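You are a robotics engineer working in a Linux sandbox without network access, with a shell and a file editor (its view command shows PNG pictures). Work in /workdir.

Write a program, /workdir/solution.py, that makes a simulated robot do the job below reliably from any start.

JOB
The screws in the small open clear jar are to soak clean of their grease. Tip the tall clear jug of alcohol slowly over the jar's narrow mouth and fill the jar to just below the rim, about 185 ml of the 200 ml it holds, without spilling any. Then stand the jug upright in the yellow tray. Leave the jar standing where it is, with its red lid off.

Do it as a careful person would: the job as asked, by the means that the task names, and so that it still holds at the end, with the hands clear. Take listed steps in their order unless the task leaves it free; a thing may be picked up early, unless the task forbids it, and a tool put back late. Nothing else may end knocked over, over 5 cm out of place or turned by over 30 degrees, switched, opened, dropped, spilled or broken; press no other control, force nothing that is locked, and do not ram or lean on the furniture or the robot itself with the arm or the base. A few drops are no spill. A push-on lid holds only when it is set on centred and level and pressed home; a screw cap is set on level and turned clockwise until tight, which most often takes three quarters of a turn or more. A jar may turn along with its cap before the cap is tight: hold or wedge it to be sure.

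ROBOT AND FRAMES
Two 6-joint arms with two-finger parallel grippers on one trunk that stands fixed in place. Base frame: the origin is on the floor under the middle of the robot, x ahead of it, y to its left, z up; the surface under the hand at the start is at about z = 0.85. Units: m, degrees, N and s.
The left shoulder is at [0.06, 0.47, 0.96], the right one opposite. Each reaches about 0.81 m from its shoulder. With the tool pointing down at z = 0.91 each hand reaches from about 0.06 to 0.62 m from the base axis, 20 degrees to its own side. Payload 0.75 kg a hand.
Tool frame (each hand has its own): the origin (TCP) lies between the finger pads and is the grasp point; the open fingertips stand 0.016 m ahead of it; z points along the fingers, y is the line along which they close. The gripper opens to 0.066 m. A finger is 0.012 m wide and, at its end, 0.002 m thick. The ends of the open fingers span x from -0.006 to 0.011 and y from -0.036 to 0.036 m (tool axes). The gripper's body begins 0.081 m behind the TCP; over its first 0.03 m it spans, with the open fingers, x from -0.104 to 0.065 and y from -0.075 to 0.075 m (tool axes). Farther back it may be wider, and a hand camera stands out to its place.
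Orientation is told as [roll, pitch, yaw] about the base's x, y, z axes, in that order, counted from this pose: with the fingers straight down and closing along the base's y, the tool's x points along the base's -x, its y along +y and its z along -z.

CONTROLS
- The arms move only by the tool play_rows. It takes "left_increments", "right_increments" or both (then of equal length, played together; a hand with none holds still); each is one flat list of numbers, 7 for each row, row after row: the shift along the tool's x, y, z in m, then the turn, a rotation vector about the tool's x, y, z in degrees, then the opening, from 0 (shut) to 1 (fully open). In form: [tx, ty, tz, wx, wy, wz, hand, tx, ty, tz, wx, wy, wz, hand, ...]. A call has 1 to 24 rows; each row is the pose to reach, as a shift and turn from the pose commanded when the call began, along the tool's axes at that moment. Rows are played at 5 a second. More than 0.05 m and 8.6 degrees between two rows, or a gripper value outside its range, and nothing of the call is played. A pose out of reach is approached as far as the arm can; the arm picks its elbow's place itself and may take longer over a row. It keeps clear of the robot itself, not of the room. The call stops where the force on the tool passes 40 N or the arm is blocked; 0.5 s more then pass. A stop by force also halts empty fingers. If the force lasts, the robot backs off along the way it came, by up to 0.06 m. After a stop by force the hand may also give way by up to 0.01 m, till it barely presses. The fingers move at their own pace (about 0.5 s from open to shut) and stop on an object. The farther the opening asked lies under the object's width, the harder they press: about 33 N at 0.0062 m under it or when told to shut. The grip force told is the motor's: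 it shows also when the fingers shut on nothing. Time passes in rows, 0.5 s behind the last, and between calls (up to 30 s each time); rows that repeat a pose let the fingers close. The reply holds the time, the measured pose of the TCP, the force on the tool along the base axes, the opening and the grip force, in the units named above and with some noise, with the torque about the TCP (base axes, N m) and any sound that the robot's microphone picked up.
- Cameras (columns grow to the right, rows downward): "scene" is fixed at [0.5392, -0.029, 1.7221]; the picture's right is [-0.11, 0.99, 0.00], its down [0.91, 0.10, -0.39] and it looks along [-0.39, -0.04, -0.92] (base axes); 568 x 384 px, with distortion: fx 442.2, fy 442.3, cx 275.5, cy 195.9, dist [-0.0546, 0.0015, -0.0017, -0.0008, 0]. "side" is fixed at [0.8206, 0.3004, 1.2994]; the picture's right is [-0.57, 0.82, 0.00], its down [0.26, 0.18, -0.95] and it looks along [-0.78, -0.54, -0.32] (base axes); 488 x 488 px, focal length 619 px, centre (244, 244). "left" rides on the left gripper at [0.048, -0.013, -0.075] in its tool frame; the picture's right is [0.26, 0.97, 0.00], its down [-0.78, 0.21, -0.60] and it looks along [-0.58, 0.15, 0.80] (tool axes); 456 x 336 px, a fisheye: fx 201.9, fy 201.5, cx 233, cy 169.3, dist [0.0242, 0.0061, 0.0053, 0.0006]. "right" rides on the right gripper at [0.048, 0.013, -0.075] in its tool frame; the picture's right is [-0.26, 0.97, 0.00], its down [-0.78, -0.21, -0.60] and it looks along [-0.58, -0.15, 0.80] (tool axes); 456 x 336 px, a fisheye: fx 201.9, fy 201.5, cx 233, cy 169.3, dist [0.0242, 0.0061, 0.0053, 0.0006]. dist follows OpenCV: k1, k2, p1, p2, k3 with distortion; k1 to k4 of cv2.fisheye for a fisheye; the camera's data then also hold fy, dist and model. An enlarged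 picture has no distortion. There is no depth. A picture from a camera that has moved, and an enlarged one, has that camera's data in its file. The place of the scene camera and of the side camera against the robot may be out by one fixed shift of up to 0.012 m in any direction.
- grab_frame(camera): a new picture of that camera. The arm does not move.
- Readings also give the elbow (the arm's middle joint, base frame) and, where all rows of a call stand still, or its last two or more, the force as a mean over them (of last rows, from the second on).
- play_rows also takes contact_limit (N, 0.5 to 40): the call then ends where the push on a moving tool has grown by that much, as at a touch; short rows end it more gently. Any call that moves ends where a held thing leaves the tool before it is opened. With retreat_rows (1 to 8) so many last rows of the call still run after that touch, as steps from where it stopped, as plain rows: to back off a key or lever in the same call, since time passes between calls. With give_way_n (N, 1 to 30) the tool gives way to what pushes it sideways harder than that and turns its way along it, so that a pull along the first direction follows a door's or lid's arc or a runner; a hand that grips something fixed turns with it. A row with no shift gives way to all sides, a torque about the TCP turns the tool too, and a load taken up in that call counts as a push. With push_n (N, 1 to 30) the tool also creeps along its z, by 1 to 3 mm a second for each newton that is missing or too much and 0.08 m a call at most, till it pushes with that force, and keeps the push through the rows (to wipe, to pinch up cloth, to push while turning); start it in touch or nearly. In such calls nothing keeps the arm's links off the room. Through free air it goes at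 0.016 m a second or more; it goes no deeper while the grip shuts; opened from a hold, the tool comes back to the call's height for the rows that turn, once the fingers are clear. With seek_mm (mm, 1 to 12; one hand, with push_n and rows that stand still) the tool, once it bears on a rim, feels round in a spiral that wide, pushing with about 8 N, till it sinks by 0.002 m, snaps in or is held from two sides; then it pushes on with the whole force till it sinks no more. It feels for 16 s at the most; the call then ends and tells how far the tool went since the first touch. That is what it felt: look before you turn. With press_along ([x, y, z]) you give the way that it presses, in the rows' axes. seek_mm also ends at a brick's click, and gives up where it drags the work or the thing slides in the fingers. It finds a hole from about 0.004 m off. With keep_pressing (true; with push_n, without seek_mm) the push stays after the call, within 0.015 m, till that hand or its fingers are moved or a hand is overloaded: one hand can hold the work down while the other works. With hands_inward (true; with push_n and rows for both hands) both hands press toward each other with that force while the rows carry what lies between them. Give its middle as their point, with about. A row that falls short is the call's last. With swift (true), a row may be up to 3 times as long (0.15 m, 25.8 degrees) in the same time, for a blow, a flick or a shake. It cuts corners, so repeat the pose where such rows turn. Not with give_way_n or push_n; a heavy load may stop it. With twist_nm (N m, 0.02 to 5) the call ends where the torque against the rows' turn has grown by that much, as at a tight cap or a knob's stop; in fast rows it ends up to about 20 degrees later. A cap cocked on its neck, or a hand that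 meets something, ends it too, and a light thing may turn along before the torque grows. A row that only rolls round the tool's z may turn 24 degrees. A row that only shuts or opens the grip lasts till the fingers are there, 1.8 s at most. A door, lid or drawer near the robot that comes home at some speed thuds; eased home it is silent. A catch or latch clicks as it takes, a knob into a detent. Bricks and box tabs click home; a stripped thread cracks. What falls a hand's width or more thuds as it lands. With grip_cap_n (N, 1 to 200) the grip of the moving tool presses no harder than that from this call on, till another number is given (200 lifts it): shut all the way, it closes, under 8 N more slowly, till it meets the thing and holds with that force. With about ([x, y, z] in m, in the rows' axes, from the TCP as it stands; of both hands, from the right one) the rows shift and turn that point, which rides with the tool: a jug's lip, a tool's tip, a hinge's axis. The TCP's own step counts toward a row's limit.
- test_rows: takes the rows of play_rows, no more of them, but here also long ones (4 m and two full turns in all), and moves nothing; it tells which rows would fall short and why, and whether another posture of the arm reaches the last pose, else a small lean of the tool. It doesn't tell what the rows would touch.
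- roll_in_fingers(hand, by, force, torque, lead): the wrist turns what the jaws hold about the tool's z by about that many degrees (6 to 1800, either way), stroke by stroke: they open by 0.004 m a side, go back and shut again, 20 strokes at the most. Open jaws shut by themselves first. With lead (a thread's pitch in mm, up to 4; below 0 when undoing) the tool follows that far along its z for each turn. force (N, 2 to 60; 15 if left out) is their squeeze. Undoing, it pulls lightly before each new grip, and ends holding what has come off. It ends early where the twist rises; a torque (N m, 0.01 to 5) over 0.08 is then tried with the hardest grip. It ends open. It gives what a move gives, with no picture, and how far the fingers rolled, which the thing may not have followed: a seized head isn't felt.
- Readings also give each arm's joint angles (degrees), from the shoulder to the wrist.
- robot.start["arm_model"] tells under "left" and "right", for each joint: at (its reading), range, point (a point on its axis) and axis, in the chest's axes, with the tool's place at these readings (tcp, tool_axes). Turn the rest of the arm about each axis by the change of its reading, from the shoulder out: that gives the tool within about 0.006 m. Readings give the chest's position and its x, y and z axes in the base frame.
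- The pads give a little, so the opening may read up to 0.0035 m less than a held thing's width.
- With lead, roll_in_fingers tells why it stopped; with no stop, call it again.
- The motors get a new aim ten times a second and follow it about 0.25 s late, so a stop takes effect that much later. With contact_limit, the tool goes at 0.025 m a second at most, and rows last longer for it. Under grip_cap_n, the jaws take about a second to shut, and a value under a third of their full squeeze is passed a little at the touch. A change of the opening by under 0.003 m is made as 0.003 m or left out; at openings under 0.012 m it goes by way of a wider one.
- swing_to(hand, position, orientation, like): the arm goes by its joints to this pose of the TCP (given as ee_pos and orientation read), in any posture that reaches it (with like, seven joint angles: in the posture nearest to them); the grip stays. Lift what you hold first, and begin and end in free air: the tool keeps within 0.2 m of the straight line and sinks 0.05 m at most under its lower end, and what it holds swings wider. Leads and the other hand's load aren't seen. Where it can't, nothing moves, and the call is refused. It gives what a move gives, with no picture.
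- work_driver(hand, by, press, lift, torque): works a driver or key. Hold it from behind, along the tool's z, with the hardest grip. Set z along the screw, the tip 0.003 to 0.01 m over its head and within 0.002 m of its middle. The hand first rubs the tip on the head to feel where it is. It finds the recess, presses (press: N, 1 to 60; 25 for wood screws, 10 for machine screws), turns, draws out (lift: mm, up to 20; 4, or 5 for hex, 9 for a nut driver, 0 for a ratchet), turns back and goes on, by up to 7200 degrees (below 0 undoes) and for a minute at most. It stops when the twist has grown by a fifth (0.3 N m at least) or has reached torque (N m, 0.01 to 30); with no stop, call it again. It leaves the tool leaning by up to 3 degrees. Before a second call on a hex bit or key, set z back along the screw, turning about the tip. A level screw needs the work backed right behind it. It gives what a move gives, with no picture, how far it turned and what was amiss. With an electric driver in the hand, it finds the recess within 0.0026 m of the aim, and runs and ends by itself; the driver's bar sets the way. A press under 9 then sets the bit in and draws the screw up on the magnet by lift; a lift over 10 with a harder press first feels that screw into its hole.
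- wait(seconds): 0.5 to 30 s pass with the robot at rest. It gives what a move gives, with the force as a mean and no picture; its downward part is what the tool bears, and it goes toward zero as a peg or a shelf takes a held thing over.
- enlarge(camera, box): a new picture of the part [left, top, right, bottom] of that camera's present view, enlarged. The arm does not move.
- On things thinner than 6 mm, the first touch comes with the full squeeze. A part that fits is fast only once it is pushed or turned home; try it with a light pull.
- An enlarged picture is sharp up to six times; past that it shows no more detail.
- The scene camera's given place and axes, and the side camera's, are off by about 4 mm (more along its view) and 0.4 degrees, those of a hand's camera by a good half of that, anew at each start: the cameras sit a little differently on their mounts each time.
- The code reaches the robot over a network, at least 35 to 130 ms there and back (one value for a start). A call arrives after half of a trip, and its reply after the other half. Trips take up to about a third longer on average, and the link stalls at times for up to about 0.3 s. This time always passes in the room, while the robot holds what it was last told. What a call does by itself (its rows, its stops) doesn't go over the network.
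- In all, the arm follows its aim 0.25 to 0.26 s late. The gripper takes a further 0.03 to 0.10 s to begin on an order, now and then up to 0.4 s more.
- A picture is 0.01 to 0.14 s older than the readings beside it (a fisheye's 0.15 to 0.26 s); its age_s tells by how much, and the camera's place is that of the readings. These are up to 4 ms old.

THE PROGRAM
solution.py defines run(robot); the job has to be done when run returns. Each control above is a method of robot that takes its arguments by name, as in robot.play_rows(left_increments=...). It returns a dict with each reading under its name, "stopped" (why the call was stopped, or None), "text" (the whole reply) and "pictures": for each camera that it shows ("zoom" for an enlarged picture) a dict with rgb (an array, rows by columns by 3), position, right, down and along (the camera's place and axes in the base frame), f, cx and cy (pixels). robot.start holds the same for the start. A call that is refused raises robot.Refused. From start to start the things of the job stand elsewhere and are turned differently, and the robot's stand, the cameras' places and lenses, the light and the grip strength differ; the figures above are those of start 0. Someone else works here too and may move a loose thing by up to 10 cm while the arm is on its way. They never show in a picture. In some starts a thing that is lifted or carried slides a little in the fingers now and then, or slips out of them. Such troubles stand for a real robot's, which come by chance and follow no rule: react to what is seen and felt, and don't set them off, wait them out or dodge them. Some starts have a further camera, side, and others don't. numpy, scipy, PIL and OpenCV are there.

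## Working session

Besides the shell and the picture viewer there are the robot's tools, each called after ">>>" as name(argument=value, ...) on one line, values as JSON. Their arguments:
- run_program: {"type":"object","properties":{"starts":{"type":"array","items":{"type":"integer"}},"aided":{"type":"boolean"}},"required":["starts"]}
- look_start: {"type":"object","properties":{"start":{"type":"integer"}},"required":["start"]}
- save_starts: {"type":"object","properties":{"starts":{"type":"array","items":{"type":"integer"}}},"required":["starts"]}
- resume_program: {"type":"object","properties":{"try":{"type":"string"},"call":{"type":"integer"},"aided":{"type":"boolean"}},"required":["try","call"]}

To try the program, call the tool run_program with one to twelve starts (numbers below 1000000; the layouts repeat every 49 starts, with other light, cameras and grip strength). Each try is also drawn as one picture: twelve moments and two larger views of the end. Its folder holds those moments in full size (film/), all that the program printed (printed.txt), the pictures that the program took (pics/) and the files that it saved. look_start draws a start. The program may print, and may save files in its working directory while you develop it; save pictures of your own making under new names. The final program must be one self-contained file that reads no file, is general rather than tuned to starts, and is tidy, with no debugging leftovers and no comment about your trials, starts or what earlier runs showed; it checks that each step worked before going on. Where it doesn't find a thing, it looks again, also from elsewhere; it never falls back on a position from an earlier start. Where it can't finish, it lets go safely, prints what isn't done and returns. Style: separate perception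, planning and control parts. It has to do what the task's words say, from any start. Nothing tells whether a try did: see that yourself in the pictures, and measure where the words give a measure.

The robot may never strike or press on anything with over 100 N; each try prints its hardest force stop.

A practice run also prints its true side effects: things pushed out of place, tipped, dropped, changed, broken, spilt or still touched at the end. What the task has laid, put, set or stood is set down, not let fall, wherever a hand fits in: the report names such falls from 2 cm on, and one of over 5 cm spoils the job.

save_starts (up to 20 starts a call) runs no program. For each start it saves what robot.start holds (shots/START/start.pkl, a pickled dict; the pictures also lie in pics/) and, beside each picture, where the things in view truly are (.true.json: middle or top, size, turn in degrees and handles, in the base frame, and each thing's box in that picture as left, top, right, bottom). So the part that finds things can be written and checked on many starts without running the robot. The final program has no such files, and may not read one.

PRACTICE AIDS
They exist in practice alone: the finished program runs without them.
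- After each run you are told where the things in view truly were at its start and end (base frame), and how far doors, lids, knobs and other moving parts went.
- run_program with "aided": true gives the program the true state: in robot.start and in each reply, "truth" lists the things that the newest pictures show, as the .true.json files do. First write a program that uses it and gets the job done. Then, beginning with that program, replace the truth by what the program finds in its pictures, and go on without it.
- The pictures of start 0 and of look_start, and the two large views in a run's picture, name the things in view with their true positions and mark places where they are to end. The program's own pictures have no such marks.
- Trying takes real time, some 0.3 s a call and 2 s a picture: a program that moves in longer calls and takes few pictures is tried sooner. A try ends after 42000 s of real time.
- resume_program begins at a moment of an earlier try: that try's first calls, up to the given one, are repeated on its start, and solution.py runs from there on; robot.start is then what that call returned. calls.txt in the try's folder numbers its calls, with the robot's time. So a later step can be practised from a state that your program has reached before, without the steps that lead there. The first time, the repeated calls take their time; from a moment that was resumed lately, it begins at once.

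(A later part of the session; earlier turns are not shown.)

```bash
cd /workdir; cat src/i_* src/j_* src/k_*
```

```text
# ================================================================ control: the jug in a hand

OPEN, HALF_SHUT, SHUT = 0.7, 0.3, 0.0
STANDING_FIT, HELD_FIT = 0.45, 0.36
LEAST_GAP, LEAST_DEPTH = 0.001, 0.013


class Carrier:
    """One arm picking up, carrying and setting down the jug.

    An arm's readings are a little off, so it works in its own frame: offset takes the bench's places there.
    """

    def __init__(self, arm, other, bench):
        self.arm, self.other, self.bench = arm, other, bench
        self.grip, self.quality, self.pinched, self.round_wall = None, 1.0, False, False
        self.offset, self.up_at_zero_waist, self.volume = np.zeros(3), UP, None

    def holding(self):
        return self.pinched and self.arm.gap > LEAST_GAP

    def jug(self):
        return self.arm.pose @ self.grip.held

    def up_at(self, tool):
        """The vertical as the arm reads it near a tool pose: its errors turn with the waist."""
        return turn(UP, self.arm.links.waist(tool)) @ self.up_at_zero_waist

    def headroom(self, jugs):
        return self.bench.headroom(shifted(jugs, -self.offset))

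    def hovering(self, jug):
        """The jug's pose straight above another, as low as it may be carried there."""
        return shifted(jug, -self.headroom(jug) * UP)

    def sight_standing(self, jug, reach, lean):
        view = self.arm.look()
        jug, quality = fit_jug(view, jug, reach, reach, lean)
        if quality < STANDING_FIT:
            raise Setback("the jug is not where it stood")
        return view, jug

    def reach_for(self, lean):
        """Brings the open fingers above the jug's wall, and measures how much the jug holds."""
        arm, links = self.arm, self.arm.links
        self.grip = Grip.pinch(links, lean)
        jug = self.grip.stand(self.bench.jug)[0][0]
        arm.opening = OPEN
        arm.swing(links.drawn_back(self.grip.tool(jug), 13))
        view, jug = self.sight_standing(jug, 0.035, 0.1)
        surfaces = [jug_surface(view, jug)]
        self.grip = reaching_pinch(links, lean, surfaces[0][0], jug)
        if self.grip is None:
            raise Setback("the jug is out of reach")
        arm.move(shifted(self.grip.tool(jug), (self.grip.depth() + FINGERS_CLEAR) * axis_of(jug)))
        view, jug = self.sight_standing(jug, 0.012, 0.05)
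        surfaces.append(jug_surface(view, jug))
        self.volume = jug_volume(max(surfaces, key=lambda surface: surface[1])[0])
        self.grip.up, self.offset = axis_of(jug), origin(jug) - self.bench.jug
        self.up_at_zero_waist = turn(UP, -links.waist(arm.pose)) @ axis_of(jug)
        return jug

    def pinch(self, jug):
        """Lowers the fingers round the standing jug's wall and closes them."""
        self.round_wall = True
        for _ in range(3):
            self.arm.move(self.grip.tool(jug), 0.05)
            _, jug = self.sight_standing(jug, 0.006, 0.02)
            if separation(self.arm.pose, self.grip.tool(jug))[0] < 0.003:
                break
        self.grip = Grip(self.arm.links, inverse(self.arm.pose) @ jug, self.grip.up)
        self.arm.set_opening(HALF_SHUT, SHUT)
        self.pinched = True
        self.check_hold()

    def rise(self):
        """Lifts the jug till it is high enough to be carried."""
        for _ in range(3):
            if self.headroom(self.jug()) > -0.003:
                break
            self.arm.move(self.grip.tool(self.hovering(self.jug())), 0.04)
            self.track()

    def pick_up(self, lean):
        self.pinch(self.reach_for(lean))
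        self.rise()
        self.check_hold()

    def track(self):
        """Takes note of how the jug sits in the fingers, and returns the picture that shows it."""
        if not self.holding():
            raise Slip("the jug is no longer in the fingers")
        view = self.arm.look()
        jug, quality = refine_jug(view, [self.jug()])
        if quality < self.quality - 0.05:
            jug, quality = search_held_jug(view, self.jug(), origin(self.arm.pose))
        if quality > HELD_FIT:
            self.grip.held, self.quality = inverse(self.arm.pose) @ jug, quality
        return view

    def check_hold(self):
        view = self.track()
        if self.grip.depth() < LEAST_DEPTH:
            raise Slip("the jug has slid too far in the fingers")
        return view

    def carry(self, goal, checked=True):
        """Takes the jug to a pose, looking at it after each stretch; after a slide, the way is planned anew."""
        for _ in range(5):
            held = self.grip.held
            path = plan_carry(self.grip, self.jug(), goal, self.bench.jar + self.offset, self.headroom,
                              self.other.links.balls(self.other.pose))
            if path is None:
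                raise Setback("there is no free way for the jug")
            for poses in stretches(path, 0.11, 22.0):
                self.arm.follow(poses)
                self.check_hold() if checked else self.track()
                if separation(held, self.grip.held)[0] > 0.008:
                    break
            if separation(self.arm.pose, path[-1])[0] < 0.02:
                return
            self.rise()
        raise Setback("the jug does not get to its place")

    def standing_at(self, spots, costs):
        """The jug's pose, in this arm's frame, at the best of the bench's spots that it reaches."""
        jug = best_stand(self.grip, spots + self.offset, costs)
        if jug is None:
            raise Setback("there is no place for the jug within reach")
        self.grip.up = self.up_at(self.grip.tool(jug))
        return pose(turn_onto(axis_of(jug), self.grip.up) @ jug[:3, :3], origin(jug))

    def to_spot(self, costs=None, checked=True):
        """Carries the jug over a free spot of the bench, by default a near one."""
        spots, crowding = self.bench.free_spots()
        if costs is None:
            costs = crowding + 8 * norm(spots + self.offset - origin(self.jug()))
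        jug = self.standing_at(spots, costs)
        self.carry(self.hovering(jug), checked)
        return jug

    def tray_moved(self):
        """Looks whether the tray has been moved, and takes its new place if that shows well enough."""
        view = take_picture(self.arm.robot, "scene")
        if newly_yellow(self.bench.overview, view) < 0.0008:
            return False
        self.bench.overview = view
        self.bench.tray, share = find_tray(view)
        if share < 0.8:
            raise Setback("the tray is not where it stood")
        return True

    def to_tray(self):
        """Carries the jug over the tray."""
        self.tray_moved()
        for _ in range(3):
            jug = self.standing_at(*tray_spots(self.bench.tray))
            self.carry(self.hovering(jug), checked=False)
            if not self.tray_moved():
                return jug
        raise Setback("the tray does not stay in its place")

    def set_down(self, jug):
        """Lowers the jug from above a standing pose till the arm trails because the jug stands, and lets go."""
        arm, up = self.arm, axis_of(jug)
        arm.move(self.grip.tool(shifted(jug, 0.016 * up)), 0.05)
        self.track()
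        start = arm.pose
        for depth in np.arange(0.008, 0.06, 0.008):
            before, aim = arm.pose, shifted(start, -depth * up)
            arm.follow(blend(shifted(aim, 0.008 * up), aim, np.arange(1, 5) / 4), in_free_air=False)
            if (origin(arm.pose) - origin(aim)) @ up > 0.007 and (origin(before) - origin(arm.pose)) @ up < 0.003:
                break
        else:
            raise Setback("the jug does not come to stand")
        place = origin(self.jug()) - self.offset
        self.let_go()
        return place

    def let_go(self):
        """Opens the fingers, unless the jug has left them, and draws them up out of the jug."""
        arm = self.arm
        if self.holding():
            arm.set_opening(0.15, OPEN)
        self.pinched = False
        arm.move(shifted(arm.pose, (self.grip.depth() + FINGERS_CLEAR) * self.grip.up), 0.05)
        self.round_wall = False
        arm.move(arm.links.drawn_back(arm.pose, 8), 0.12)
# ================================================================ control: the pour

WANTED_ML, ENOUGH_ML, FIRST_PORTION_ML = 186.0, 178.0, 120.0
LEVEL_FOUND = 0.1


class Filling:
    """How much the jar holds so far, and whether a camera has confirmed that."""

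    def __init__(self):
        self.ml, self.seen = 0.0, True

    def done(self):
        return self.ml >= ENOUGH_ML


class Pour:
    """Tips the jug over the jar while the other hand's camera watches.

    ring is the jar's ring in the pouring arm's frame, seen_ring the same in the watching arm's frame.
    """

    def __init__(self, carrier, filling):
        self.carrier, self.filling = carrier, filling
        self.arm, self.watcher = carrier.arm, carrier.other
        self.plan = self.wide = self.ring = self.seen_ring = None
        self.failed_yaws = []

    def brim(self):
        return tilt_holding(self.carrier.volume)

    def look_for_jar(self):
        """Takes the jar's new place if the scene camera shows it elsewhere."""
        robot, bench = self.arm.robot, self.carrier.bench
        scene = take_picture(robot, "scene")
        jar = find_jar(scene, lambda point, reach: enlarge(robot, "scene", scene, point, reach))
        if jar is not None and 0.005 < norm(jar - bench.jar) < 0.13:
            bench.jar = jar

    def take_places(self):
        """Brings the jug to its waiting place and the other hand to where it sees the jar."""
        carrier, bench = self.carrier, self.carrier.bench
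        jar = bench.jar + carrier.offset
        carrier.grip = carrier.grip.skewed(self.plan.skew)
        carrier.grip.up = carrier.up_at(carrier.grip.tool(self.plan.stage))
        carrier.carry(self.plan.stage)
        self.watcher.swing(self.plan.watch)
        self.wide = self.watcher.look()
        ring, share = fit_ring(self.closer(bench.jar, 0.085), standing(bench.jar), 0.04, 0.03, 0.1)
        if share > 0.4:
            ring, share = fit_ring(self.closer(origin(ring), 0.05), ring, 0.004, 0.015, 0.1)
        if share < JAR_FOUND:
            raise Setback("the jar is not where it stood")
        self.ring, self.seen_ring = standing(jar, carrier.grip.up), facing(ring, self.plan.stage)

    def closer(self, point, reach):
        return enlarge(self.arm.robot, self.watcher.name, self.wide, point, reach)

    def sight_from_side(self, reach):
        """The lip's state in the watching camera, and the way along its line of sight per unit of sideways offset."""
        jug = self.carrier.jug()
        zoom = self.closer(apply(self.seen_ring, [-0.025, 0, 0.025]), 0.085)
        ring, share = fit_ring(zoom, self.seen_ring)
        if share < 0.35 or norm(origin(ring) - origin(self.seen_ring)) > 0.008:
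            raise Setback("the jar has moved")
        guess = self.seen_ring @ inverse(facing(self.ring, jug)) @ jug
        fitted, quality = fit_jug(zoom, guess, 0.004 + reach, 0.0, 0.03 if reach else 0.01)
        seen, expected = lip_state(self.seen_ring, fitted), lip_state(self.ring, jug)
        sight = np.append(apply(inverse(self.seen_ring), zoom.position), 0)
        sight /= sight[1]
        change = seen - expected - (seen - expected)[1] * sight
        if (quality < 0.3 or norm(change[:3]) > 0.006 + reach or abs(change[3]) > 2.5 + 300 * reach or
                abs(seen[1] - expected[1]) > 0.015 + reach):
            return None
        if reach:
            self.seen_ring = facing(self.seen_ring, fitted)
        return seen, sight

    def offset_from_hand(self, view, seen, sight):
        """The lip's sideways offset at which the pouring hand's camera shows the far part of the ring."""
        offsets = np.arange(-0.025, 0.025, 0.0005)
        ring = ring_for(seen - seen[1] * sight, self.carrier.jug(), axis_of(self.ring))
        points, tangents = ring_curve(ring)
        scale = view.pixels_per_metre(origin(ring))
        scores = placed_scores(view, points - offsets[:, None, None] * (ring[:3, :3] @ sight[:3]), tangents,
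                               ring_evidence(view, scale, 0.001 * scale))
        return offsets[scores.argmax()] if scores.max() > 0.14 else None

    def offset_from_above(self, seen):
        """The lip's sideways offset in the scene camera, against where that last saw the jar."""
        bench, jug = self.carrier.bench, self.carrier.jug()
        ring = facing(standing(bench.jar), jug)
        guess = ring @ inverse(ring_for(seen, jug, axis_of(self.ring))) @ jug
        zoom = enlarge(self.arm.robot, "scene", bench.overview, origin(guess) - 0.05 * axis_of(guess), 0.09)
        fitted, quality = fit_jug(zoom, guess, 0.01, 0.0, 0.04)
        lip = zoom.at_height(lip_of(fitted, UP), bench.jar[2] + seen[2])
        ahead, beside, _ = apply(inverse(facing(ring, fitted)), lip)
        return beside if quality > 0.2 and abs(ahead - seen[0]) < 0.007 else None

    def measure(self, reach=0.0):
        """Updates the ring's pose from the cameras; tells whether they show it and agree.

        With a reach, the ring is searched that far off, and three cameras vote on the sideways offset.
        """
        view = self.carrier.check_hold()
        jug, found, agreed = self.carrier.jug(), self.sight_from_side(reach), False
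        if found:
            (seen, sight), expected = found, lip_state(self.ring, jug)
            beside, agreed = expected[1], True
            if reach:
                votes = [seen[1], self.offset_from_hand(view, seen, sight), self.offset_from_above(seen)]
                votes = np.array([vote for vote in votes if vote is not None])
                beside = np.median(votes)
                agreed = (np.abs(votes - beside) < 0.005).sum() > 1
            change = seen + (beside - seen[1]) * sight - expected
            trust = [1, 1, 1, 0.7] if reach > 0.01 else [0.8, 0.6, 0.8, 0.5 if reach else 0.2]
            self.ring = ring_for(expected + trust * change, jug, axis_of(self.ring))
        return agreed

    def line_up(self):
        """Brings the lip down over the mouth at a tilt just short of pouring."""
        yaw, brim = self.plan.yaw, self.brim()
        self.carrier.carry(approach_pose(self.ring, yaw, brim))
        agreed = self.measure(0.02) or self.measure(0.02)
        for tilt, raised in ((brim - 4.5, 0.008), (brim - 2, 0.0)):
            if agreed:
                self.arm.move(self.carrier.grip.tool(pouring_pose(self.ring, yaw, tilt, brim, raised)), 0.02, 4.0)
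                agreed = self.measure(0.004) or self.measure(0.004)
        if not agreed:
            raise Setback("the cameras do not agree that the lip is over the jar")

    def tilts(self, tools):
        return angle_between(axis_of(self.ring), axis_of(np.asarray(tools) @ self.carrier.grip.held))

    def take_stock(self, amount, doubt):
        """Books an amount as poured, and puts that right by the level that the watching camera shows."""
        self.carrier.volume -= amount
        self.filling.ml += amount
        views = []
        for _ in range(4):
            views.append(self.closer(apply(self.seen_ring, -0.015 * UP), 0.055))
            time.sleep(0.08)
        ml, clearness = jar_content(views, self.seen_ring, self.filling.ml, doubt)
        self.filling.seen = clearness > LEVEL_FOUND
        if self.filling.seen:
            self.filling.ml = ml

    def portion(self, wanted):
        """Pours in one steady move that ends with the flow cut off, reads the level and returns the tool's poses."""
        carrier, start = self.carrier, self.arm.pose
        tools = carrier.grip.tool(plan_portion(self.ring, self.plan.yaw, carrier.volume, self.tilts(start), wanted))
        if self.arm.links.ease(tools).min() < -2:
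            raise Setback("the pour is out of reach")
        try:
            self.arm.follow(tools)
        except Setback:
            amount = max(carrier.volume - jug_holds(self.tilts(self.arm.pose)), 0.0)
            if carrier.holding():
                self.stop_flow()
            self.take_stock(amount, 40.0)
            raise
        self.take_stock(poured(carrier.volume, self.tilts([start, *tools])), 12.0)
        return [start, *tools]

    def stop_flow(self):
        """Tips the jug back about its lip from wherever it is, rising so that its wall stays clear of the jar."""
        up, jug = axis_of(self.ring), self.carrier.jug()
        lip, back = lip_of(jug, up), turn(np.cross(axis_of(jug), up), CUT_OFF_TILT * CUT_OFF)
        self.arm.follow(pose(back, lip - back @ lip + np.outer(0.01 * CUT_OFF, up)) @ self.arm.pose)

    def fill(self):
        """Pours the greater part, then what the level shows to be missing.

        The jug may give in the fingers as it tips, so what is left in it is reckoned from how it sits afterwards.
        """
        for _ in range(4):
            goal = FIRST_PORTION_ML if self.filling.ml < FIRST_PORTION_ML - 40 else WANTED_ML
            volume = self.carrier.volume
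            tools = self.portion(goal - self.filling.ml)
            if self.filling.done():
                return
            lined_up = self.measure() or self.measure(0.008)
            self.carrier.volume = volume - poured(volume, self.tilts(tools))
            if not lined_up:
                raise Setback("the lip is no longer seen over the jar")
        raise Setback("the level in the jar does not rise")

    def withdraw(self):
        """Raises the jug off the jar and sends the watching hand away."""
        if self.carrier.holding() and self.ring is not None:
            self.carrier.track()
            self.carrier.carry(self.plan.stage, checked=False)
        self.watcher.park()

    def run(self):
        """Fills the jar; where the cameras fail to guide the lip, it tries from another direction."""
        carrier, bench = self.carrier, self.carrier.bench
        while not self.filling.done():
            self.look_for_jar()
            self.ring = None
            self.plan = plan_pour(carrier.grip, self.watcher.links, bench.jar + carrier.offset, self.brim(),
                                  bench.clutter.room, LEAST_EASE - 3, self.failed_yaws)
            if self.plan is None:
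                raise Setback("the jar is out of reach")
            try:
                self.take_places()
                self.line_up()
                self.fill()
            except Setback as setback:
                self.failed_yaws.append(self.plan.yaw)
                if isinstance(setback, Slip) or not carrier.holding() or len(self.failed_yaws) > 2:
                    raise
                print("Pouring from another direction, because", setback)
            finally:
                self.withdraw()
# ================================================================ control: the job

MOST_LEGS, MOST_SETBACKS = 14, 7


class Job:
    def __init__(self, robot):
        self.robot = robot
        self.arms = {name: Arm(robot, name) for name in ("left", "right")}
        self.filling, self.in_tray = Filling(), False
        self.brim, self.hints, self.failed, self.carrier = tilt_holding(270.0), [], [], None

    def done(self):
        return self.filling.done() and self.in_tray

    def step(self):
        """Looks over the bench and, unless the job is done, takes the jug one leg further."""
        arms = list(self.arms.values())
        bench = survey(self.robot, arms, self.hints)
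        self.in_tray = bench.in_tray(bench.jug, -0.008)
        if self.done():
            return
        leg = plan_leg([arm.links for arm in arms], bench, self.brim, self.filling.done(), self.failed)
        if leg is None:
            raise Setback("no hand reaches far enough")
        other = next(arm for arm in arms if arm.name != leg.name)
        self.carrier, self.in_tray = Carrier(self.arms[leg.name], other, bench), False
        try:
            self.travel(leg, self.carrier)
        except Setback as setback:
            if not isinstance(setback, Slip):
                self.failed.append((leg.name, leg.lean))
            raise

    def travel(self, leg, carrier):
        carrier.pick_up(leg.lean)
        self.brim = tilt_holding(carrier.volume)
        if leg.pours:
            Pour(carrier, self.filling).run()
        self.hints = [carrier.set_down(carrier.to_tray() if leg.to_tray else carrier.to_spot(leg.spot_costs))]

    def free_hands(self):
        """Stands a jug that is still held on the bench and draws the fingers out; tells whether that worked."""
        carrier = self.carrier
        for _ in range(3):
            try:
                if carrier and carrier.holding():
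                    carrier.other.park()
                    carrier.track()
                    carrier.rise()
                    self.hints = [carrier.set_down(carrier.to_spot(checked=False))]
                elif carrier and carrier.round_wall:
                    self.hints = [origin(carrier.jug()) * [1, 1, 0] + (TABLE_Z + JUG_HEIGHT) * UP]
                    carrier.let_go()
                for arm in self.arms.values():
                    arm.park()
                return True
            except Setback as setback:
                print("The hands are not yet free, because", setback)
        return False

    def report(self):
        amount = f"about {self.filling.ml:.0f} ml" + ("" if self.filling.seen else " (reckoned, not seen)")
        if self.done():
            print(f"Done: the jar holds {amount} and the jug stands in the tray.")
        if not self.filling.done():
            print(f"Not done: the jar is not full, it holds {amount}.")
        if not self.in_tray:
            print("Not done: the jug is not seen standing in the tray.")


def run(robot):
    job, setbacks = Job(robot), 0
    for _ in range(MOST_LEGS):
        try:
            job.step()
        except Setback as setback:
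            print("A step failed, because", setback)
            setbacks += 1
            if not job.free_hands() or setbacks == MOST_SETBACKS:
                break
        if job.done():
            break
    else:
        job.free_hands()
    job.report()
```

```bash
cd /workdir; cat exp/dev3.py; cat my/y2.py; cat my/t9.py; cat tools/runs.py tools/lib.py tools/ed.py
```

```text
# ---- dev instrumentation
import time as _time, pickle as _pickle, os as _os, traceback as _tb
np.set_printoptions(precision=4,suppress=True,linewidth=200)
try: START=int(_os.getcwd().split('start')[-1])
except Exception: START=-1
_log=open('log.txt','w');_T=[0.0,0]
def log(*a):
    print('%5.1f #%d'%tuple(_T),*a,file=_log);_log.flush()
def mm(v): return np.round(np.asarray(v)*1000,1)
def st(s): return '[%5.1f %5.1f %5.1f %5.1f]'%(s[0]*1e3,s[1]*1e3,s[2]*1e3-15.5,s[3])
class Logged:
    def __init__(s,robot): s._r=robot;s.start=robot.start;s.Refused=robot.Refused;s.t0=_time.time();s.last=robot.start
    def __getattr__(s,k):
        def call(**kw):
            r=getattr(s._r,k)(**kw);_T[1]+=1;s.last=r
            if r.get('t'): _T[0]=r['t']
            return r
        return call
def thing(r,name):
    for t in r.get('truth',[]):
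        if t['name']==name: return t
def wrap(owner,name,after):
    f=owner[name] if isinstance(owner,dict) else getattr(owner,name)
    def g(*a,**k):
        t=_time.process_time()
        try: r=f(*a,**k)
        except Setback as e:
            log(name,'SETBACK',e);raise
        x=after(r,*a)
        if x is not None: log(name,x,'(%.2fs)'%(_time.process_time()-t))
        return r
    if isinstance(owner,dict): owner[name]=g
    else: setattr(owner,name,g)
G=globals();SAVE=[]
def keep(kind,**k):
    SAVE.append(dict(kind=kind,t=_T[0],n=_T[1],**k))
def dump(): _pickle.dump(SAVE,open('save.pkl','wb'))
def _wet(b,robot):
    for dx in (-0.07,0.07): enlarge(robot,'scene',b.overview,b.jar*[1,1,0]+[dx,0,0.85],0.085);keep('wet',jar=b.jar)
    dump();return ''
wrap(G,'survey',lambda b,*a:_wet(b,a[0])+f'jug {mm(b.jug)} jar {mm(b.jar)} tray {mm(origin(b.tray))}')
wrap(G,'plan_leg',lambda l,*a:l and f'{l.name} lean {l.lean} pours {l.pours} tray {l.to_tray} cost {l.cost:.1f}')
wrap(G,'fit_jug',lambda r,v,g,*a:(keep('fit_jug',guess=g,fit=r[0],q=r[1]),None if not v.fisheye else f'{mm(origin(r[0])-origin(g))} lean {angle_between(axis_of(r[0]),axis_of(g)):.1f} q {r[1]:.2f}')[1])
wrap(G,'jug_surface',lambda r,v,j:(keep('surface',jug=j,r=r),f'{mm(r[0])} V {jug_volume(r[0]):.0f} score {r[1]:.2f}')[1])
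wrap(G,'search_held_jug',lambda r,v,g,*a:f'{mm(origin(r[0])-origin(g))} q {r[1]:.2f}')
wrap(G,'find_tray',lambda r,v,*a:f'{mm(origin(r[0]))} share {r[1]:.2f} ')
wrap(Carrier,'track',lambda r,c:(keep('track',jug=c.jug(),tool=c.arm.pose),f'centre {mm(origin(c.grip.held))} axis {np.round(axis_of(c.grip.held),3)} depth {mm(c.grip.depth())} q {c.quality:.2f} gap {c.arm.gap} tilt {angle_between(axis_of(c.jug()),c.grip.up):.1f} '+str((thing(c.arm.robot.last,"alcohol jug") or {}).get("tilt","")))[1])
wrap(Carrier,'reach_for',lambda r,c,*a:f'offset {mm(c.offset)} up {c.grip.up} V {c.volume:.0f}')
wrap(Carrier,'set_down',lambda r,c,j:f'at {mm(r)} vs plan {mm(r+c.offset-origin(j))}')
wrap(Carrier,'let_go',lambda r,c:'')
wrap(Arm,'follow',lambda r,a,p,*k:f'{a.name} n {len(p)} err {mm(origin(a.pose)-origin(p[-1]))} {separation(a.pose,p[-1])[1]:.1f} ease {a.links.ease(np.array(p)).min():.0f} z {a.pose[2,3]:.4f} F {norm(a.robot.last[a.name+"_contact_force"]):.0f}')
wrap(Pour,'take_places',lambda r,p:f'yaw {p.plan.yaw} skew {p.plan.skew} brim {p.brim():.1f} seen {mm(origin(p.seen_ring)-p.carrier.bench.jar)} {axis_of(p.seen_ring)} eye {wrapped(azimuth(p.wide.position-origin(p.seen_ring))-p.plan.yaw):.0f} {norm(p.wide.position-origin(p.seen_ring)):.2f}')
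_M={}
def _side(r,p,reach):
    _M.clear();_M['exp']=lip_state(p.ring,p.carrier.jug());_M['obs']=r and r[0]
    keep('side',ring=p.seen_ring,exp=_M['exp'],obs=_M['obs'])
wrap(Pour,'sight_from_side',_side)
wrap(Pour,'offset_from_hand',lambda r,*a:_M.update(hand=r))
wrap(Pour,'offset_from_above',lambda r,*a:_M.update(above=r))
def _m(r,p,*a):
    jug=p.carrier.jug();s=lip_state(p.ring,jug)
    keep('measure',ring=p.seen_ring,state=s,jug=jug,myring=p.ring,**_M)
    sl=np.radians(90-s[3])-JUG_TAPER;c=(s[2]-RING_TO_MOUTH-(JAR_NECK_R+s[0])*np.tan(sl))*np.cos(sl)
    votes=' '.join(f'{k} '+('-' if _M[k] is None else '%.1f'%(_M[k]*1e3)) for k in('hand','above') if k in _M)
    return f'{int(r)} exp {st(_M["exp"])} obs {"-" if _M["obs"] is None else st(_M["obs"])} -> {st(s)} gap {c*1e3:.1f} {votes}'
wrap(Pour,'measure',_m)
def _pp(r,ring,yaw,volume,start,wanted):
    t=angle_between(axis_of(ring),axis_of(r));keep('portion',volume=volume,start=start,wanted=wanted,tilts=t,amount=wanted)
    return f'V {volume:.0f} brim {tilt_holding(volume):.1f} start {start:.1f} peak {t.max():.1f} rows {len(t)} amount {wanted:.0f}'
wrap(G,'plan_portion',_pp)
wrap(G,'jar_content',lambda r,views,ring,exp,doubt:(keep('level',ring=ring,expected=exp,result=r,count=len(views)),dump(),f'expected {exp:.0f} seen {r[0]:.0f} level {np.interp(r[0],JAR_VOLUMES,LEVELS)*1e3:.1f} clear {r[1]:.2f}')[2])
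wrap(G,'newly_yellow',lambda r,*a:'%.5f'%r)
def _withdraw(p):
    if p.carrier.holding() and p.ring is not None:
        p.carrier.track();log('tilt after %.1f'%p.tilts(p.arm.pose))
        p.carrier.carry(p.plan.stage,checked=False)
        p.closer(apply(p.seen_ring,-0.015*UP),0.055);keep('calm',ring=p.seen_ring)
    p.watcher.park()
Pour.withdraw=_withdraw
_play=Arm.play
def _p(a,c):
    q0=a.links.joints(a.pose);c0=a.links.joints(a.command);_play(a,c)
    SAVE.append(dict(kind='play',t=_T[0],n=_T[1],name=a.name,q0=q0,c0=c0,c=a.links.joints(np.array(c)),q=a.links.joints(a.pose),gap=a.gap,read=a.robot.last[a.name+'_joint angles'],force=a.robot.last[a.name+'_contact_force']))
Arm.play=_p
_run=run
def run(robot):
    robot=Logged(robot)
    try: _run(robot)
    except Exception:
        log(_tb.format_exc());print(_tb.format_exc()[-600:])
    keep('end');dump();log('end real %.0f'%(_time.time()-robot.t0))
exec(open('tools/runs.py').read())
ims=[];labs=[]
for run in sys.argv[1:]:
    E=entries(run);seen=set()
    k=0
    for e in E:
        if e['kind']=='fit_jug' and e['files'] and e['files'][0] not in seen and e['q']>0.45:
            v=load(e['files'][0])
            if not v.fisheye and 'zoom' not in e['files'][0]: continue
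            seen.add(e['files'][0]);k+=1
            if k>4: break
            d,sc=jug_surface(v,e['fit']);J=e['fit']
            c=origin(J)-d*axis_of(J);P=c+jug_bore(d)*spokes(axis_of(J),24)
            pts=v.project(apply(J,JUG_POINTS));lo=np.maximum(pts.min(0)-8,0);sz=(pts.max(0)+8-lo).max()
            K=max(1,int(500/sz));im=draw(v,[P,origin(J)+JUG_RIM_R*spokes(axis_of(J),24)],K,[lo[0],lo[1],lo[0]+sz,lo[1]+sz],1.0,5)
            ims.append(im);labs.append('%s %.0f (%.2f)'%(run[4:],jug_volume(d),sc))
cv2.imwrite('my/a.png',tile(ims,4,420,labs))
exec(open('tools/lib.py').read())
class Fake:
    """clutter from the truth"""
    def __init__(s,T):
        s.B=[(np.array(t['centre']),np.array(t['size'][:2])/2,t['yaw']) for t in T if t['name'] not in('alcohol jug','screw jar') and 0.85<t['centre'][2]<0.9]
    def room(s,p):
        d=np.minimum(p[...,0]-0.22,1.0)
        for c,h,y in s.B:
            q=np.abs((p-c)@turn(UP,y))[...,:2]-h;d=np.minimum(d,norm(np.maximum(q,0)))
        return d
def bench_of(s):
    T={}
    for g in glob.glob(f'shots/{s}/pics/*.true.json'):
        for t in json.load(open(g))['things']:
            if 'centre' in t and 'size' in t and 'yaw' in t: T[(t['name'],tuple(t['centre']))]=t
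    L=list(T.values());N={t['name']:t for t in L}
    jug=np.array(N['alcohol jug']['centre'])+[0,0,.06];jar=np.array(N['screw jar']['centre']);jar[2]=.917;tr=N['kitting tray']
    return Bench(jug,jar,pose(turn(UP,tr['yaw']),np.array(tr['centre'])+[0,0,.015]),Fake(L),None)
start=pickle.load(open('shots/0/start.pkl','rb'));LK={n:Linkage(start,n) for n in('left','right')}
def desc(g,w):
    if w is None: return 'X'
    j=w@g.held;f=apply(j,-JUG_HEIGHT*UP)
    return '[%d %d]'%(norm(np.diff(f,axis=0)).sum()*100,(f[:,2].max()-.85)*100)
def elb(g,J): return int(np.degrees(g.links.joints(g.tool(J))[...,2]).min())
if __name__=='__main__':
  for s in map(int,sys.argv[1:]):
    b=bench_of(s);filled=False;out=[];t0=time.time()
    hov=lambda j: shifted(j,-b.headroom(j)*UP)
    for k in range(4):
        leg=plan_leg(list(LK.values()),b,52,filled,[])
        if leg is None: out.append('NONE');break
        g=Grip.pinch(LK[leg.name],leg.lean);o=LK['left' if leg.name=='right' else 'right'];park=o.balls(o.tool(PARK_JOINTS))
        J,e=g.stand(b.jug);J=hov(J[0]);txt=f'{leg.name[0].upper()}{leg.lean} c{leg.cost:.1f} e{e[0]:.0f}'
        if leg.pours:
            P=plan_pour(g,o,b.jar,52,b.clutter.room,LEAST_EASE);filled=True
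            T=g.tool(J);g=g.skewed(P.skew);J=T@g.held
            eye=apply(P.watch,o.camera)-b.jar
            w1=plan_carry(g,J,P.stage,b.jar,b.headroom,park);A=approach_pose(standing(b.jar),P.yaw,52)
            w2=plan_carry(g,P.stage,A,b.jar,b.headroom,o.balls(P.watch))
            w3=plan_carry(g,pouring_pose(standing(b.jar),P.yaw,68,70,0.004),P.stage,b.jar,b.headroom,o.balls(P.watch))
            tl=np.linspace(50,82,8);PJ=pouring_pose(standing(b.jar),P.yaw,tl,52);rate=np.degrees(np.abs(np.diff(g.links.joints(g.tool(PJ)),axis=0))).max()/(tl[1]-tl[0])
            txt+=f' pour c{P.cost:.1f} sk{P.skew} el{elb(g,A)}/{elb(g,PJ)} r{rate:.1f} eye {wrapped(azimuth(eye)-P.yaw):.0f}/{norm(eye):.2f} '+''.join(desc(g,w) for w in(w1,w2,w3));J=P.stage
        G=best_stand(g,*tray_spots(b.tray)) if leg.to_tray else best_stand(g,b.free_spots()[0],leg.spot_costs)
        w=plan_carry(g,J,hov(G),b.jar,b.headroom,park)
        txt+=(' tray' if leg.to_tray else ' spot %.2f,%.2f'%(*origin(G)[:2],))+f' e{g.ease(G):.0f}'+desc(g,w)
        out.append(txt);b.jug=origin(G)
        if leg.to_tray: break
    print(s,' | '.join(out),'t %.1f'%(time.time()-t0),flush=True)
exec(open('/workdir/tools/lib.py').read())
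def entries(run):
    """saved entries; e['pic'](k) gives the file of the k-th last picture before it"""
    S=pickle.load(open(f'/workdir/runs/{run}/save.pkl','rb'))
    calls=[l.split() for l in open(f'/workdir/runs/{run}/calls.txt').read().splitlines()]
    nums=[int(c[0]) for c in calls if c[-1] in('grab_frame','enlarge')]
    files=[f for f in sorted(glob.glob(f'/workdir/runs/{run}/pics/*.png')) if not os.path.basename(f).startswith('000')]
    for e in S: e['files']=[f for n,f in zip(nums,files) if n<=e['n']][::-1]
    return S
import glob,json,sys,pickle,time,os
sys.path.insert(0,'/workdir/tools')
from tile import tile
exec(''.join(open(f).read() for f in sorted(glob.glob('/workdir/src/*.py'))))
np.set_printoptions(precision=4,suppress=True,linewidth=170)
def load(f):
    p=json.load(open(f[:-4]+'.json'));p['rgb']=cv2.imread(f)[:,:,::-1].copy();return View(p)
def draw(v,sets,k=2,box=None,gain=1.0,rad=4):
    im=cv2.resize(np.clip(v.rgb[:,:,::-1]*gain,0,255).astype(np.uint8),None,fx=k,fy=k,interpolation=cv2.INTER_CUBIC)
    cols=[(0,255,0),(255,255,0),(0,255,255),(255,0,255),(255,128,0),(0,128,255)]
    for i,X in enumerate(sets):
        for a,b in (v.project(X) if np.shape(X)[-1]==3 else np.array(X)).reshape(-1,2):
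            if abs(a)<5000 and abs(b)<5000: cv2.circle(im,(int(round((a*k-.5)*4)),int(round((b*k-.5)*4))),rad,cols[i%6],-1,cv2.LINE_AA,2)
    if box: im=im[int(box[1]*k):int(box[3]*k),int(box[0]*k):int(box[2]*k)]
    return np.ascontiguousarray(im)
def tool_of(v,name):
    sg=1 if name=='left' else -1
    C=np.array([[0.26*sg,0.97,0],[-0.78,0.21*sg,-0.6],[-0.58,0.15*sg,0.8]]);U,_,V=np.linalg.svd(C);C=U@V
    R=v.axes.T@C;return pose(R,v.position-R@[0.048,-0.013*sg,-0.075])
def sub(f,a,b):
    s=open(f).read();assert s.count(a)==1,(f,a,s.count(a));open(f,'w').write(s.replace(a,b))
def between(f,a,b,new):
    s=open(f).read();assert s.count(a)==1,(f,a,s.count(a));i=s.index(a);j=s.index(b,i) if b else len(s);open(f,'w').write(s[:i]+new+s[j:])
```

```bash
cd /workdir; cut -c1-190 runs/012_start4/log.txt | grep -v "follow" | head -120; cat runs/012_start4/printed.txt
```

```text
  4.3 #5 find_tray [ 277.4 -130.2  881.1] share 1.00  (0.44s)
  4.3 #7 survey jug [ 428.1 -233.1  970. ] jar [409.2 -80.4 917. ] tray [ 277.4 -130.2  881.1] (1.28s)
  4.3 #7 plan_leg right lean 0 pours True tray True cost 0.5 (1.01s)
 10.4 #9 fit_jug [-9.4 11.5 -2.2] lean 2.5 q 0.63 (0.24s)
 10.4 #9 jug_surface 54.5 V 272 score 0.49 (0.01s)
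 12.7 #11 fit_jug [ 1.8  1.4 -1.6] lean 0.8 q 0.69 (0.09s)
 12.7 #11 jug_surface 56.0 V 265 score 0.47 (0.01s)
 12.7 #11 reach_for offset [-7.6 12.9 -3.8] up [ 0.0303 -0.024   0.9993] V 272 (0.39s)
 15.4 #13 fit_jug [ 1.6 -2.6 -0.9] lean 0.2 q 0.63 (0.06s)
 18.2 #16 search_held_jug [-2.   6.1  2.7] q 0.62 (0.13s)
 18.2 #16 track centre [  1.2 -35.8 -32.6] axis [-0.012 -0.008 -1.   ] depth 32.9 q 0.62 gap 0.0027 tilt 2.6 2 (0.16s)
 20.0 #18 search_held_jug [  1.1  -1.2 -18.5] q 0.57 (0.13s)
 20.0 #18 track centre [  0.9 -37.2 -14.1] axis [-0.003 -0.043 -0.999] depth 15.7 q 0.57 gap 0.0027 tilt 0.7 0 (0.16s)
 21.8 #20 track centre [  0.9 -37.1 -14.3] axis [-0.003 -0.043 -0.999] depth 15.8 q 0.56 gap 0.0027 tilt 1.0 1 (0.03s)
 21.8 #21 track centre [  1.  -37.1 -14.3] axis [-0.003 -0.043 -0.999] depth 15.8 q 0.56 gap 0.0027 tilt 1.0 1 (0.03s)
 27.3 #25 track centre [  1.1 -37.1 -14.5] axis [-0.004 -0.04  -0.999] depth 16.0 q 0.55 gap 0.0027 tilt 4.6 5 (0.03s)
 32.2 #27 track centre [  1.  -37.1 -14.4] axis [-0.005 -0.043 -0.999] depth 16.0 q 0.53 gap 0.0027 tilt 10.8 11 (0.03s)
 37.0 #29 track centre [  1.4 -37.1 -10.7] axis [ 0.019 -0.037 -0.999] depth 12.1 q 0.54 gap 0.0027 tilt 26.5 27 (0.03s)
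 37.0 #29 take_places SETBACK the jug has slid too far in the fingers
 37.0 #30 track centre [  1.4 -37.1 -10.6] axis [ 0.019 -0.037 -0.999] depth 12.0 q 0.54 gap 0.0027 tilt 26.5 27 (0.03s)
 42.3 #32 track centre [  2.  -37.1  -6.4] axis [ 0.033 -0.045 -0.998] depth 8.1 q 0.52 gap 0.0025 tilt 9.2 9 (0.03s)
 47.1 #34 track centre [  2.1 -37.1  -6.5] axis [ 0.035 -0.043 -0.998] depth 8.2 q 0.55 gap 0.0025 tilt 4.1 4 (0.03s)
 52.0 #36 track centre [  1.9 -37.   -6.3] axis [ 0.037 -0.046 -0.998] depth 8.0 q 0.56 gap 0.0027 tilt 1.4 2 (0.03s)
 53.0 #38 track centre [  1.9 -37.   -6.3] axis [ 0.037 -0.045 -0.998] depth 8.0 q 0.56 gap 0.0027 tilt 0.5 0 (0.03s)
 64.6 #46 let_go  (0.02s)
 64.6 #46 set_down at [ 410.8 -268.5  969.5] vs plan [ 0.8  1.5 -0.5] (0.07s)
 68.0 #50 find_tray [ 277.6 -130.2  880.6] share 1.00  (0.31s)
 68.0 #52 survey jug [ 410.  -268.8  970. ] jar [409.2 -80.4 917. ] tray [ 277.6 -130.2  880.6] (1.04s)
 68.0 #52 plan_leg right lean 0 pours True tray True cost 0.5 (0.78s)
 73.2 #54 fit_jug [-10.   11.6  -2.4] lean 2.6 q 0.66 (0.20s)
 73.2 #54 jug_surface 52.5 V 282 score 0.35 (0.01s)
 75.2 #56 fit_jug [ 2.1  1.7 -1.6] lean 0.9 q 0.67 (0.08s)
 75.2 #56 jug_surface 56.0 V 265 score 0.49 (0.01s)
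 75.2 #56 reach_for offset [-7.9 13.3 -4. ] up [ 0.0305 -0.0266  0.9992] V 265 (0.33s)
 77.9 #58 fit_jug [ 1.8 -3.  -0.8] lean 0.1 q 0.65 (0.06s)
 80.8 #61 search_held_jug [-1.1  6.7  3.7] q 0.61 (0.12s)
 80.8 #61 track centre [  0.7 -36.1 -32.5] axis [-0.006 -0.014 -1.   ] depth 33.0 q 0.61 gap 0.0029 tilt 2.3 2 (0.14s)
 82.5 #63 track centre [  0.7 -36.2 -32.5] axis [-0.006 -0.016 -1.   ] depth 33.1 q 0.61 gap 0.0027 tilt 2.0 1 (0.03s)
 83.6 #65 track centre [  0.7 -36.2 -32.4] axis [-0.006 -0.017 -1.   ] depth 33.0 q 0.60 gap 0.0027 tilt 2.2 2 (0.03s)
 83.6 #66 track centre [  0.7 -36.2 -32.4] axis [-0.006 -0.017 -1.   ] depth 33.1 q 0.60 gap 0.0027 tilt 2.2 2 (0.03s)
 89.1 #70 search_held_jug [ -1.3  -1.8 -42. ] q 0.57 (0.13s)
 89.1 #70 track centre [  1.2 -36.9   9.6] axis [ 0.125 -0.069 -0.99 ] depth -6.8 q 0.57 gap 0.003 tilt 6.7 7 (0.16s)
 89.1 #70 take_places SETBACK the jug has slid too far in the fingers
 89.1 #71 track centre [  1.2 -36.9   9.6] axis [ 0.124 -0.068 -0.99 ] depth -6.9 q 0.56 gap 0.003 tilt 6.6 7 (0.04s)
 90.7 #73 track centre [  1.3 -36.9   9.4] axis [ 0.124 -0.068 -0.99 ] depth -6.6 q 0.55 gap 0.003 tilt 6.6 7 (0.03s)
 95.9 #75 track centre [  1.2 -36.8   9.6] axis [ 0.128 -0.068 -0.989] depth -6.8 q 0.57 gap 0.003 tilt 0.8 1 (0.03s)
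 97.0 #77 track centre [  1.2 -36.8   9.6] axis [ 0.128 -0.069 -0.989] depth -6.8 q 0.57 gap 0.003 tilt 0.4 1 (0.03s)
108.2 #85 let_go  (0.02s)
108.2 #85 set_down at [ 428.1 -269.4  969.8] vs plan [ 3.1  0.6 -0.2] (0.07s)
111.6 #89 find_tray [ 277.4 -130.2  881. ] share 1.00  (0.32s)
111.6 #91 survey jug [ 428.3 -269.7  970. ] jar [409.2 -80.4 917. ] tray [ 277.4 -130.2  881. ] (1.11s)
111.6 #91 plan_leg right lean 0 pours True tray True cost 0.5 (0.85s)
117.2 #93 fit_jug [-9.1 12.5 -2.4] lean 2.4 q 0.64 (0.21s)
117.2 #93 jug_surface 52.0 V 284 score 0.40 (0.01s)
119.2 #95 fit_jug [ 1.8  0.6 -1.7] lean 0.6 q 0.68 (0.08s)
119.2 #95 jug_surface 56.5 V 263 score 0.43 (0.01s)
119.2 #95 reach_for offset [-7.3 13.  -4.1] up [ 0.0276 -0.0257  0.9993] V 263 (0.34s)
121.9 #97 fit_jug [ 1.4 -2.5 -0.9] lean 0.2 q 0.64 (0.07s)
123.0 #99 fit_jug [ 0.3 -0.3 -0.1] lean 0.2 q 0.63 (0.07s)
124.2 #101 fit_jug [-0.2  0.4  0.4] lean 0.2 q 0.63 (0.07s)
126.8 #104 search_held_jug [-1.7  5.8  1.3] q 0.62 (0.12s)
126.8 #104 track centre [  1.3 -35.8 -32.1] axis [-0.003 -0.008 -1.   ] depth 32.4 q 0.62 gap 0.0027 tilt 1.7 1 (0.15s)
128.6 #106 track centre [  1.3 -36.  -32. ] axis [-0.002 -0.013 -1.   ] depth 32.4 q 0.62 gap 0.0027 tilt 1.5 1 (0.03s)
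129.6 #108 track centre [  1.2 -36.  -31.9] axis [-0.002 -0.013 -1.   ] depth 32.4 q 0.62 gap 0.0027 tilt 1.5 1 (0.03s)
129.6 #109 track centre [  1.2 -36.  -31.9] axis [-0.002 -0.013 -1.   ] depth 32.4 q 0.61 gap 0.0027 tilt 1.5 1 (0.03s)
135.2 #113 track centre [  1.3 -36.  -32.3] axis [-0.002 -0.011 -1.   ] depth 32.6 q 0.58 gap 0.0027 tilt 4.9 5 (0.03s)
140.0 #115 track centre [  1.2 -36.1 -31.9] axis [-0.005 -0.014 -1.   ] depth 32.4 q 0.57 gap 0.0027 tilt 11.7 12 (0.03s)
144.9 #117 track centre [  1.  -36.1 -31.7] axis [-0.005 -0.013 -1.   ] depth 32.2 q 0.62 gap 0.0027 tilt 27.9 28 (0.03s)
152.5 #122 take_places yaw 150.0 skew 35 brim 55.5 seen [-9.2 16.2  1.4] [-0.0266  0.0223  0.9994] eye -86 0.23 (0.58s)
156.2 #124 track centre [  1.  -36.  -31.8] axis [-0.006 -0.015 -1.   ] depth 32.3 q 0.62 gap 0.0027 tilt 48.2 48 (0.03s)
156.2 #125 track centre [  1.1 -36.  -31.8] axis [-0.005 -0.016 -1.   ] depth 32.4 q 0.62 gap 0.0027 tilt 48.3 48 (0.03s)
156.2 #127 measure 0 exp [ -0.2   0.7  47.4  48.3] obs [  5.1   9.6  43.8  47.4] -> [  5.2   3.6  45.8  47.7] gap 15.7 hand - above -2.4 (0.20s)
156.2 #128 track centre [  1.  -36.  -31.8] axis [-0.005 -0.016 -1.   ] depth 32.4 q 0.62 gap 0.0027 tilt 48.3 48 (0.03s)
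156.2 #130 measure 0 exp [  5.5   3.4  45.8  47.7] obs [  5.3   9.6  44.1  47.6] -> [  5.3   3.6  46.2  47.6] gap 15.9 hand - above -2.4 (0.20s)
156.2 #131 track centre [  1.  -36.  -31.8] axis [-0.004 -0.016 -1.   ] depth 32.4 q 0.62 gap 0.0027 tilt 48.3 48 (0.03s)
156.2 #131 tilt after 47.6
160.6 #133 track centre [  1.  -36.1 -31.9] axis [-0.005 -0.012 -1.   ] depth 32.3 q 0.62 gap 0.0027 tilt 27.6 28 (0.03s)
173.4 #140 track centre [  1.1 -36.  -32. ] axis [-0.004 -0.015 -1.   ] depth 32.5 q 0.59 gap 0.0027 tilt 25.7 26 (0.03s)
178.1 #142 track centre [  1.2 -36.  -32.2] axis [ 0.    -0.012 -1.   ] depth 32.6 q 0.61 gap 0.0027 tilt 24.8 25 (0.03s)
182.7 #144 track centre [  0.2 -36.8 -24.7] axis [-0.023 -0.028 -0.999] depth 25.7 q 0.57 gap 0.0027 tilt 26.8 27 (0.03s)
187.4 #146 track centre [  0.3 -36.7 -24.5] axis [-0.028 -0.029 -0.999] depth 25.6 q 0.59 gap 0.0027 tilt 27.7 28 (0.03s)
194.6 #151 take_places yaw -100.0 skew 0 brim 55.5 seen [15.7 26.1  3.1] [-0.0321 -0.0579  0.9978] eye -97 0.29 (0.60s)
197.3 #153 search_held_jug [ 1.2  4.9 -4.7] q 0.54 (0.13s)
197.3 #153 track centre [ -0.1 -36.8 -17.6] axis [-0.041 -0.032 -0.999] depth 18.8 q 0.54 gap 0.0027 tilt 48.7 49 (0.16s)
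197.3 #154 track centre [ -0.1 -36.8 -17.7] axis [-0.041 -0.032 -0.999] depth 18.8 q 0.53 gap 0.0027 tilt 48.7 49 (0.04s)
197.3 #156 measure 1 exp [ -2.9   2.9  42.3  48.7] obs [  0.0   2.2  36.5  48.7] -> [ -0.0   2.0  36.5  48.7] gap 12.7 hand 2.0 above 1.0 (0.21s)
200.1 #158 track centre [  0.  -36.8 -17.9] axis [-0.041 -0.031 -0.999] depth 19.0 q 0.53 gap 0.0025 tilt 50.7 51 (0.03s)
200.1 #160 measure 1 exp [  1.5   0.6  31.3  50.7] obs [  1.4  -0.4  31.4  50.6] -> [  1.4   0.0  31.4  50.7] gap 9.2 hand 0.0 above -1.1 (0.19s)
202.2 #162 track centre [  0.  -36.7 -17.9] axis [-0.041 -0.03  -0.999] depth 19.0 q 0.53 gap 0.0025 tilt 53.4 53 (0.03s)
202.2 #164 measure 1 exp [  0.7  -0.3  21.6  53.4] obs [  0.8  -2.1  20.9  53.3] -> [  0.8  -1.4  21.0  53.3] gap 2.9 hand -1.5 above -2.2 (0.19s)
202.2 #164 plan_portion V 263 brim 55.5 start 53.3 peak 72.3 rows 24 amount 120 (0.00s)
207.8 #169 jar_content expected 120 seen 126 level -21.0 clear 0.35 (0.06s)
207.8 #170 track centre [  0.  -36.7 -17.8] axis [-0.042 -0.025 -0.999] depth 18.7 q 0.51 gap 0.0025 tilt 61.0 61 (0.04s)
207.8 #171 measure 1 exp [ -1.3  -0.1  20.9  60.9] obs [ -1.5  -2.6  19.4  60.8] -> [ -1.1  -0.1  19.1  60.9] gap 6.3  (0.11s)
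207.8 #171 plan_portion V 146 brim 66.6 start 60.9 peak 78.0 rows 19 amount 60 (0.00s)
213.0 #176 jar_content expected 186 seen 187 level 7.5 clear 0.37 (0.05s)
213.0 #177 track centre [  0.  -36.6 -17.9] axis [-0.042 -0.022 -0.999] depth 18.7 q 0.51 gap 0.0023 tilt 66.8 66 (0.04s)
213.0 #177 tilt after 66.7
217.4 #179 track centre [  0.  -36.7 -17.8] axis [-0.044 -0.027 -0.999] depth 18.8 q 0.58 gap 0.0023 tilt 28.1 29 (0.03s)
224.7 #183 newly_yellow 0.00000 (0.08s)
228.9 #185 track centre [  0.1 -36.9 -17.7] axis [-0.043 -0.032 -0.999] depth 18.9 q 0.59 gap 0.0023 tilt 12.1 12 (0.03s)
232.8 #187 track centre [  0.1 -37.  -17.6] axis [-0.046 -0.035 -0.998] depth 18.9 q 0.60 gap 0.0023 tilt 0.6 1 (0.03s)
232.8 #188 newly_yellow 0.00000 (0.07s)
234.7 #190 track centre [  0.1 -37.  -17.5] axis [-0.047 -0.037 -0.998] depth 18.9 q 0.60 gap 0.0023 tilt 0.1 1 (0.03s)
245.3 #197 let_go  (0.16s)
245.3 #197 set_down at [ 279.  -130.1  972.6] vs plan [ 1.3  0.2 -1.4] (0.36s)
249.7 #201 find_tray [ 277.2 -130.   878.3] share 0.99  (0.34s)
249.7 #203 survey jug [ 279.5 -125.3  970. ] jar [409.3 -80.5 917. ] tray [ 277.2 -130.   878.3] (1.21s)
249.7 #203 end real 4883
A step failed, because the jug has slid too far in the fingers
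A step failed, because the jug has slid too far in the fingers
Pouring from another direction, because the cameras do not agree that the lip is over the jar
Done: the jar holds about 187 ml and the jug stands in the tray.
```

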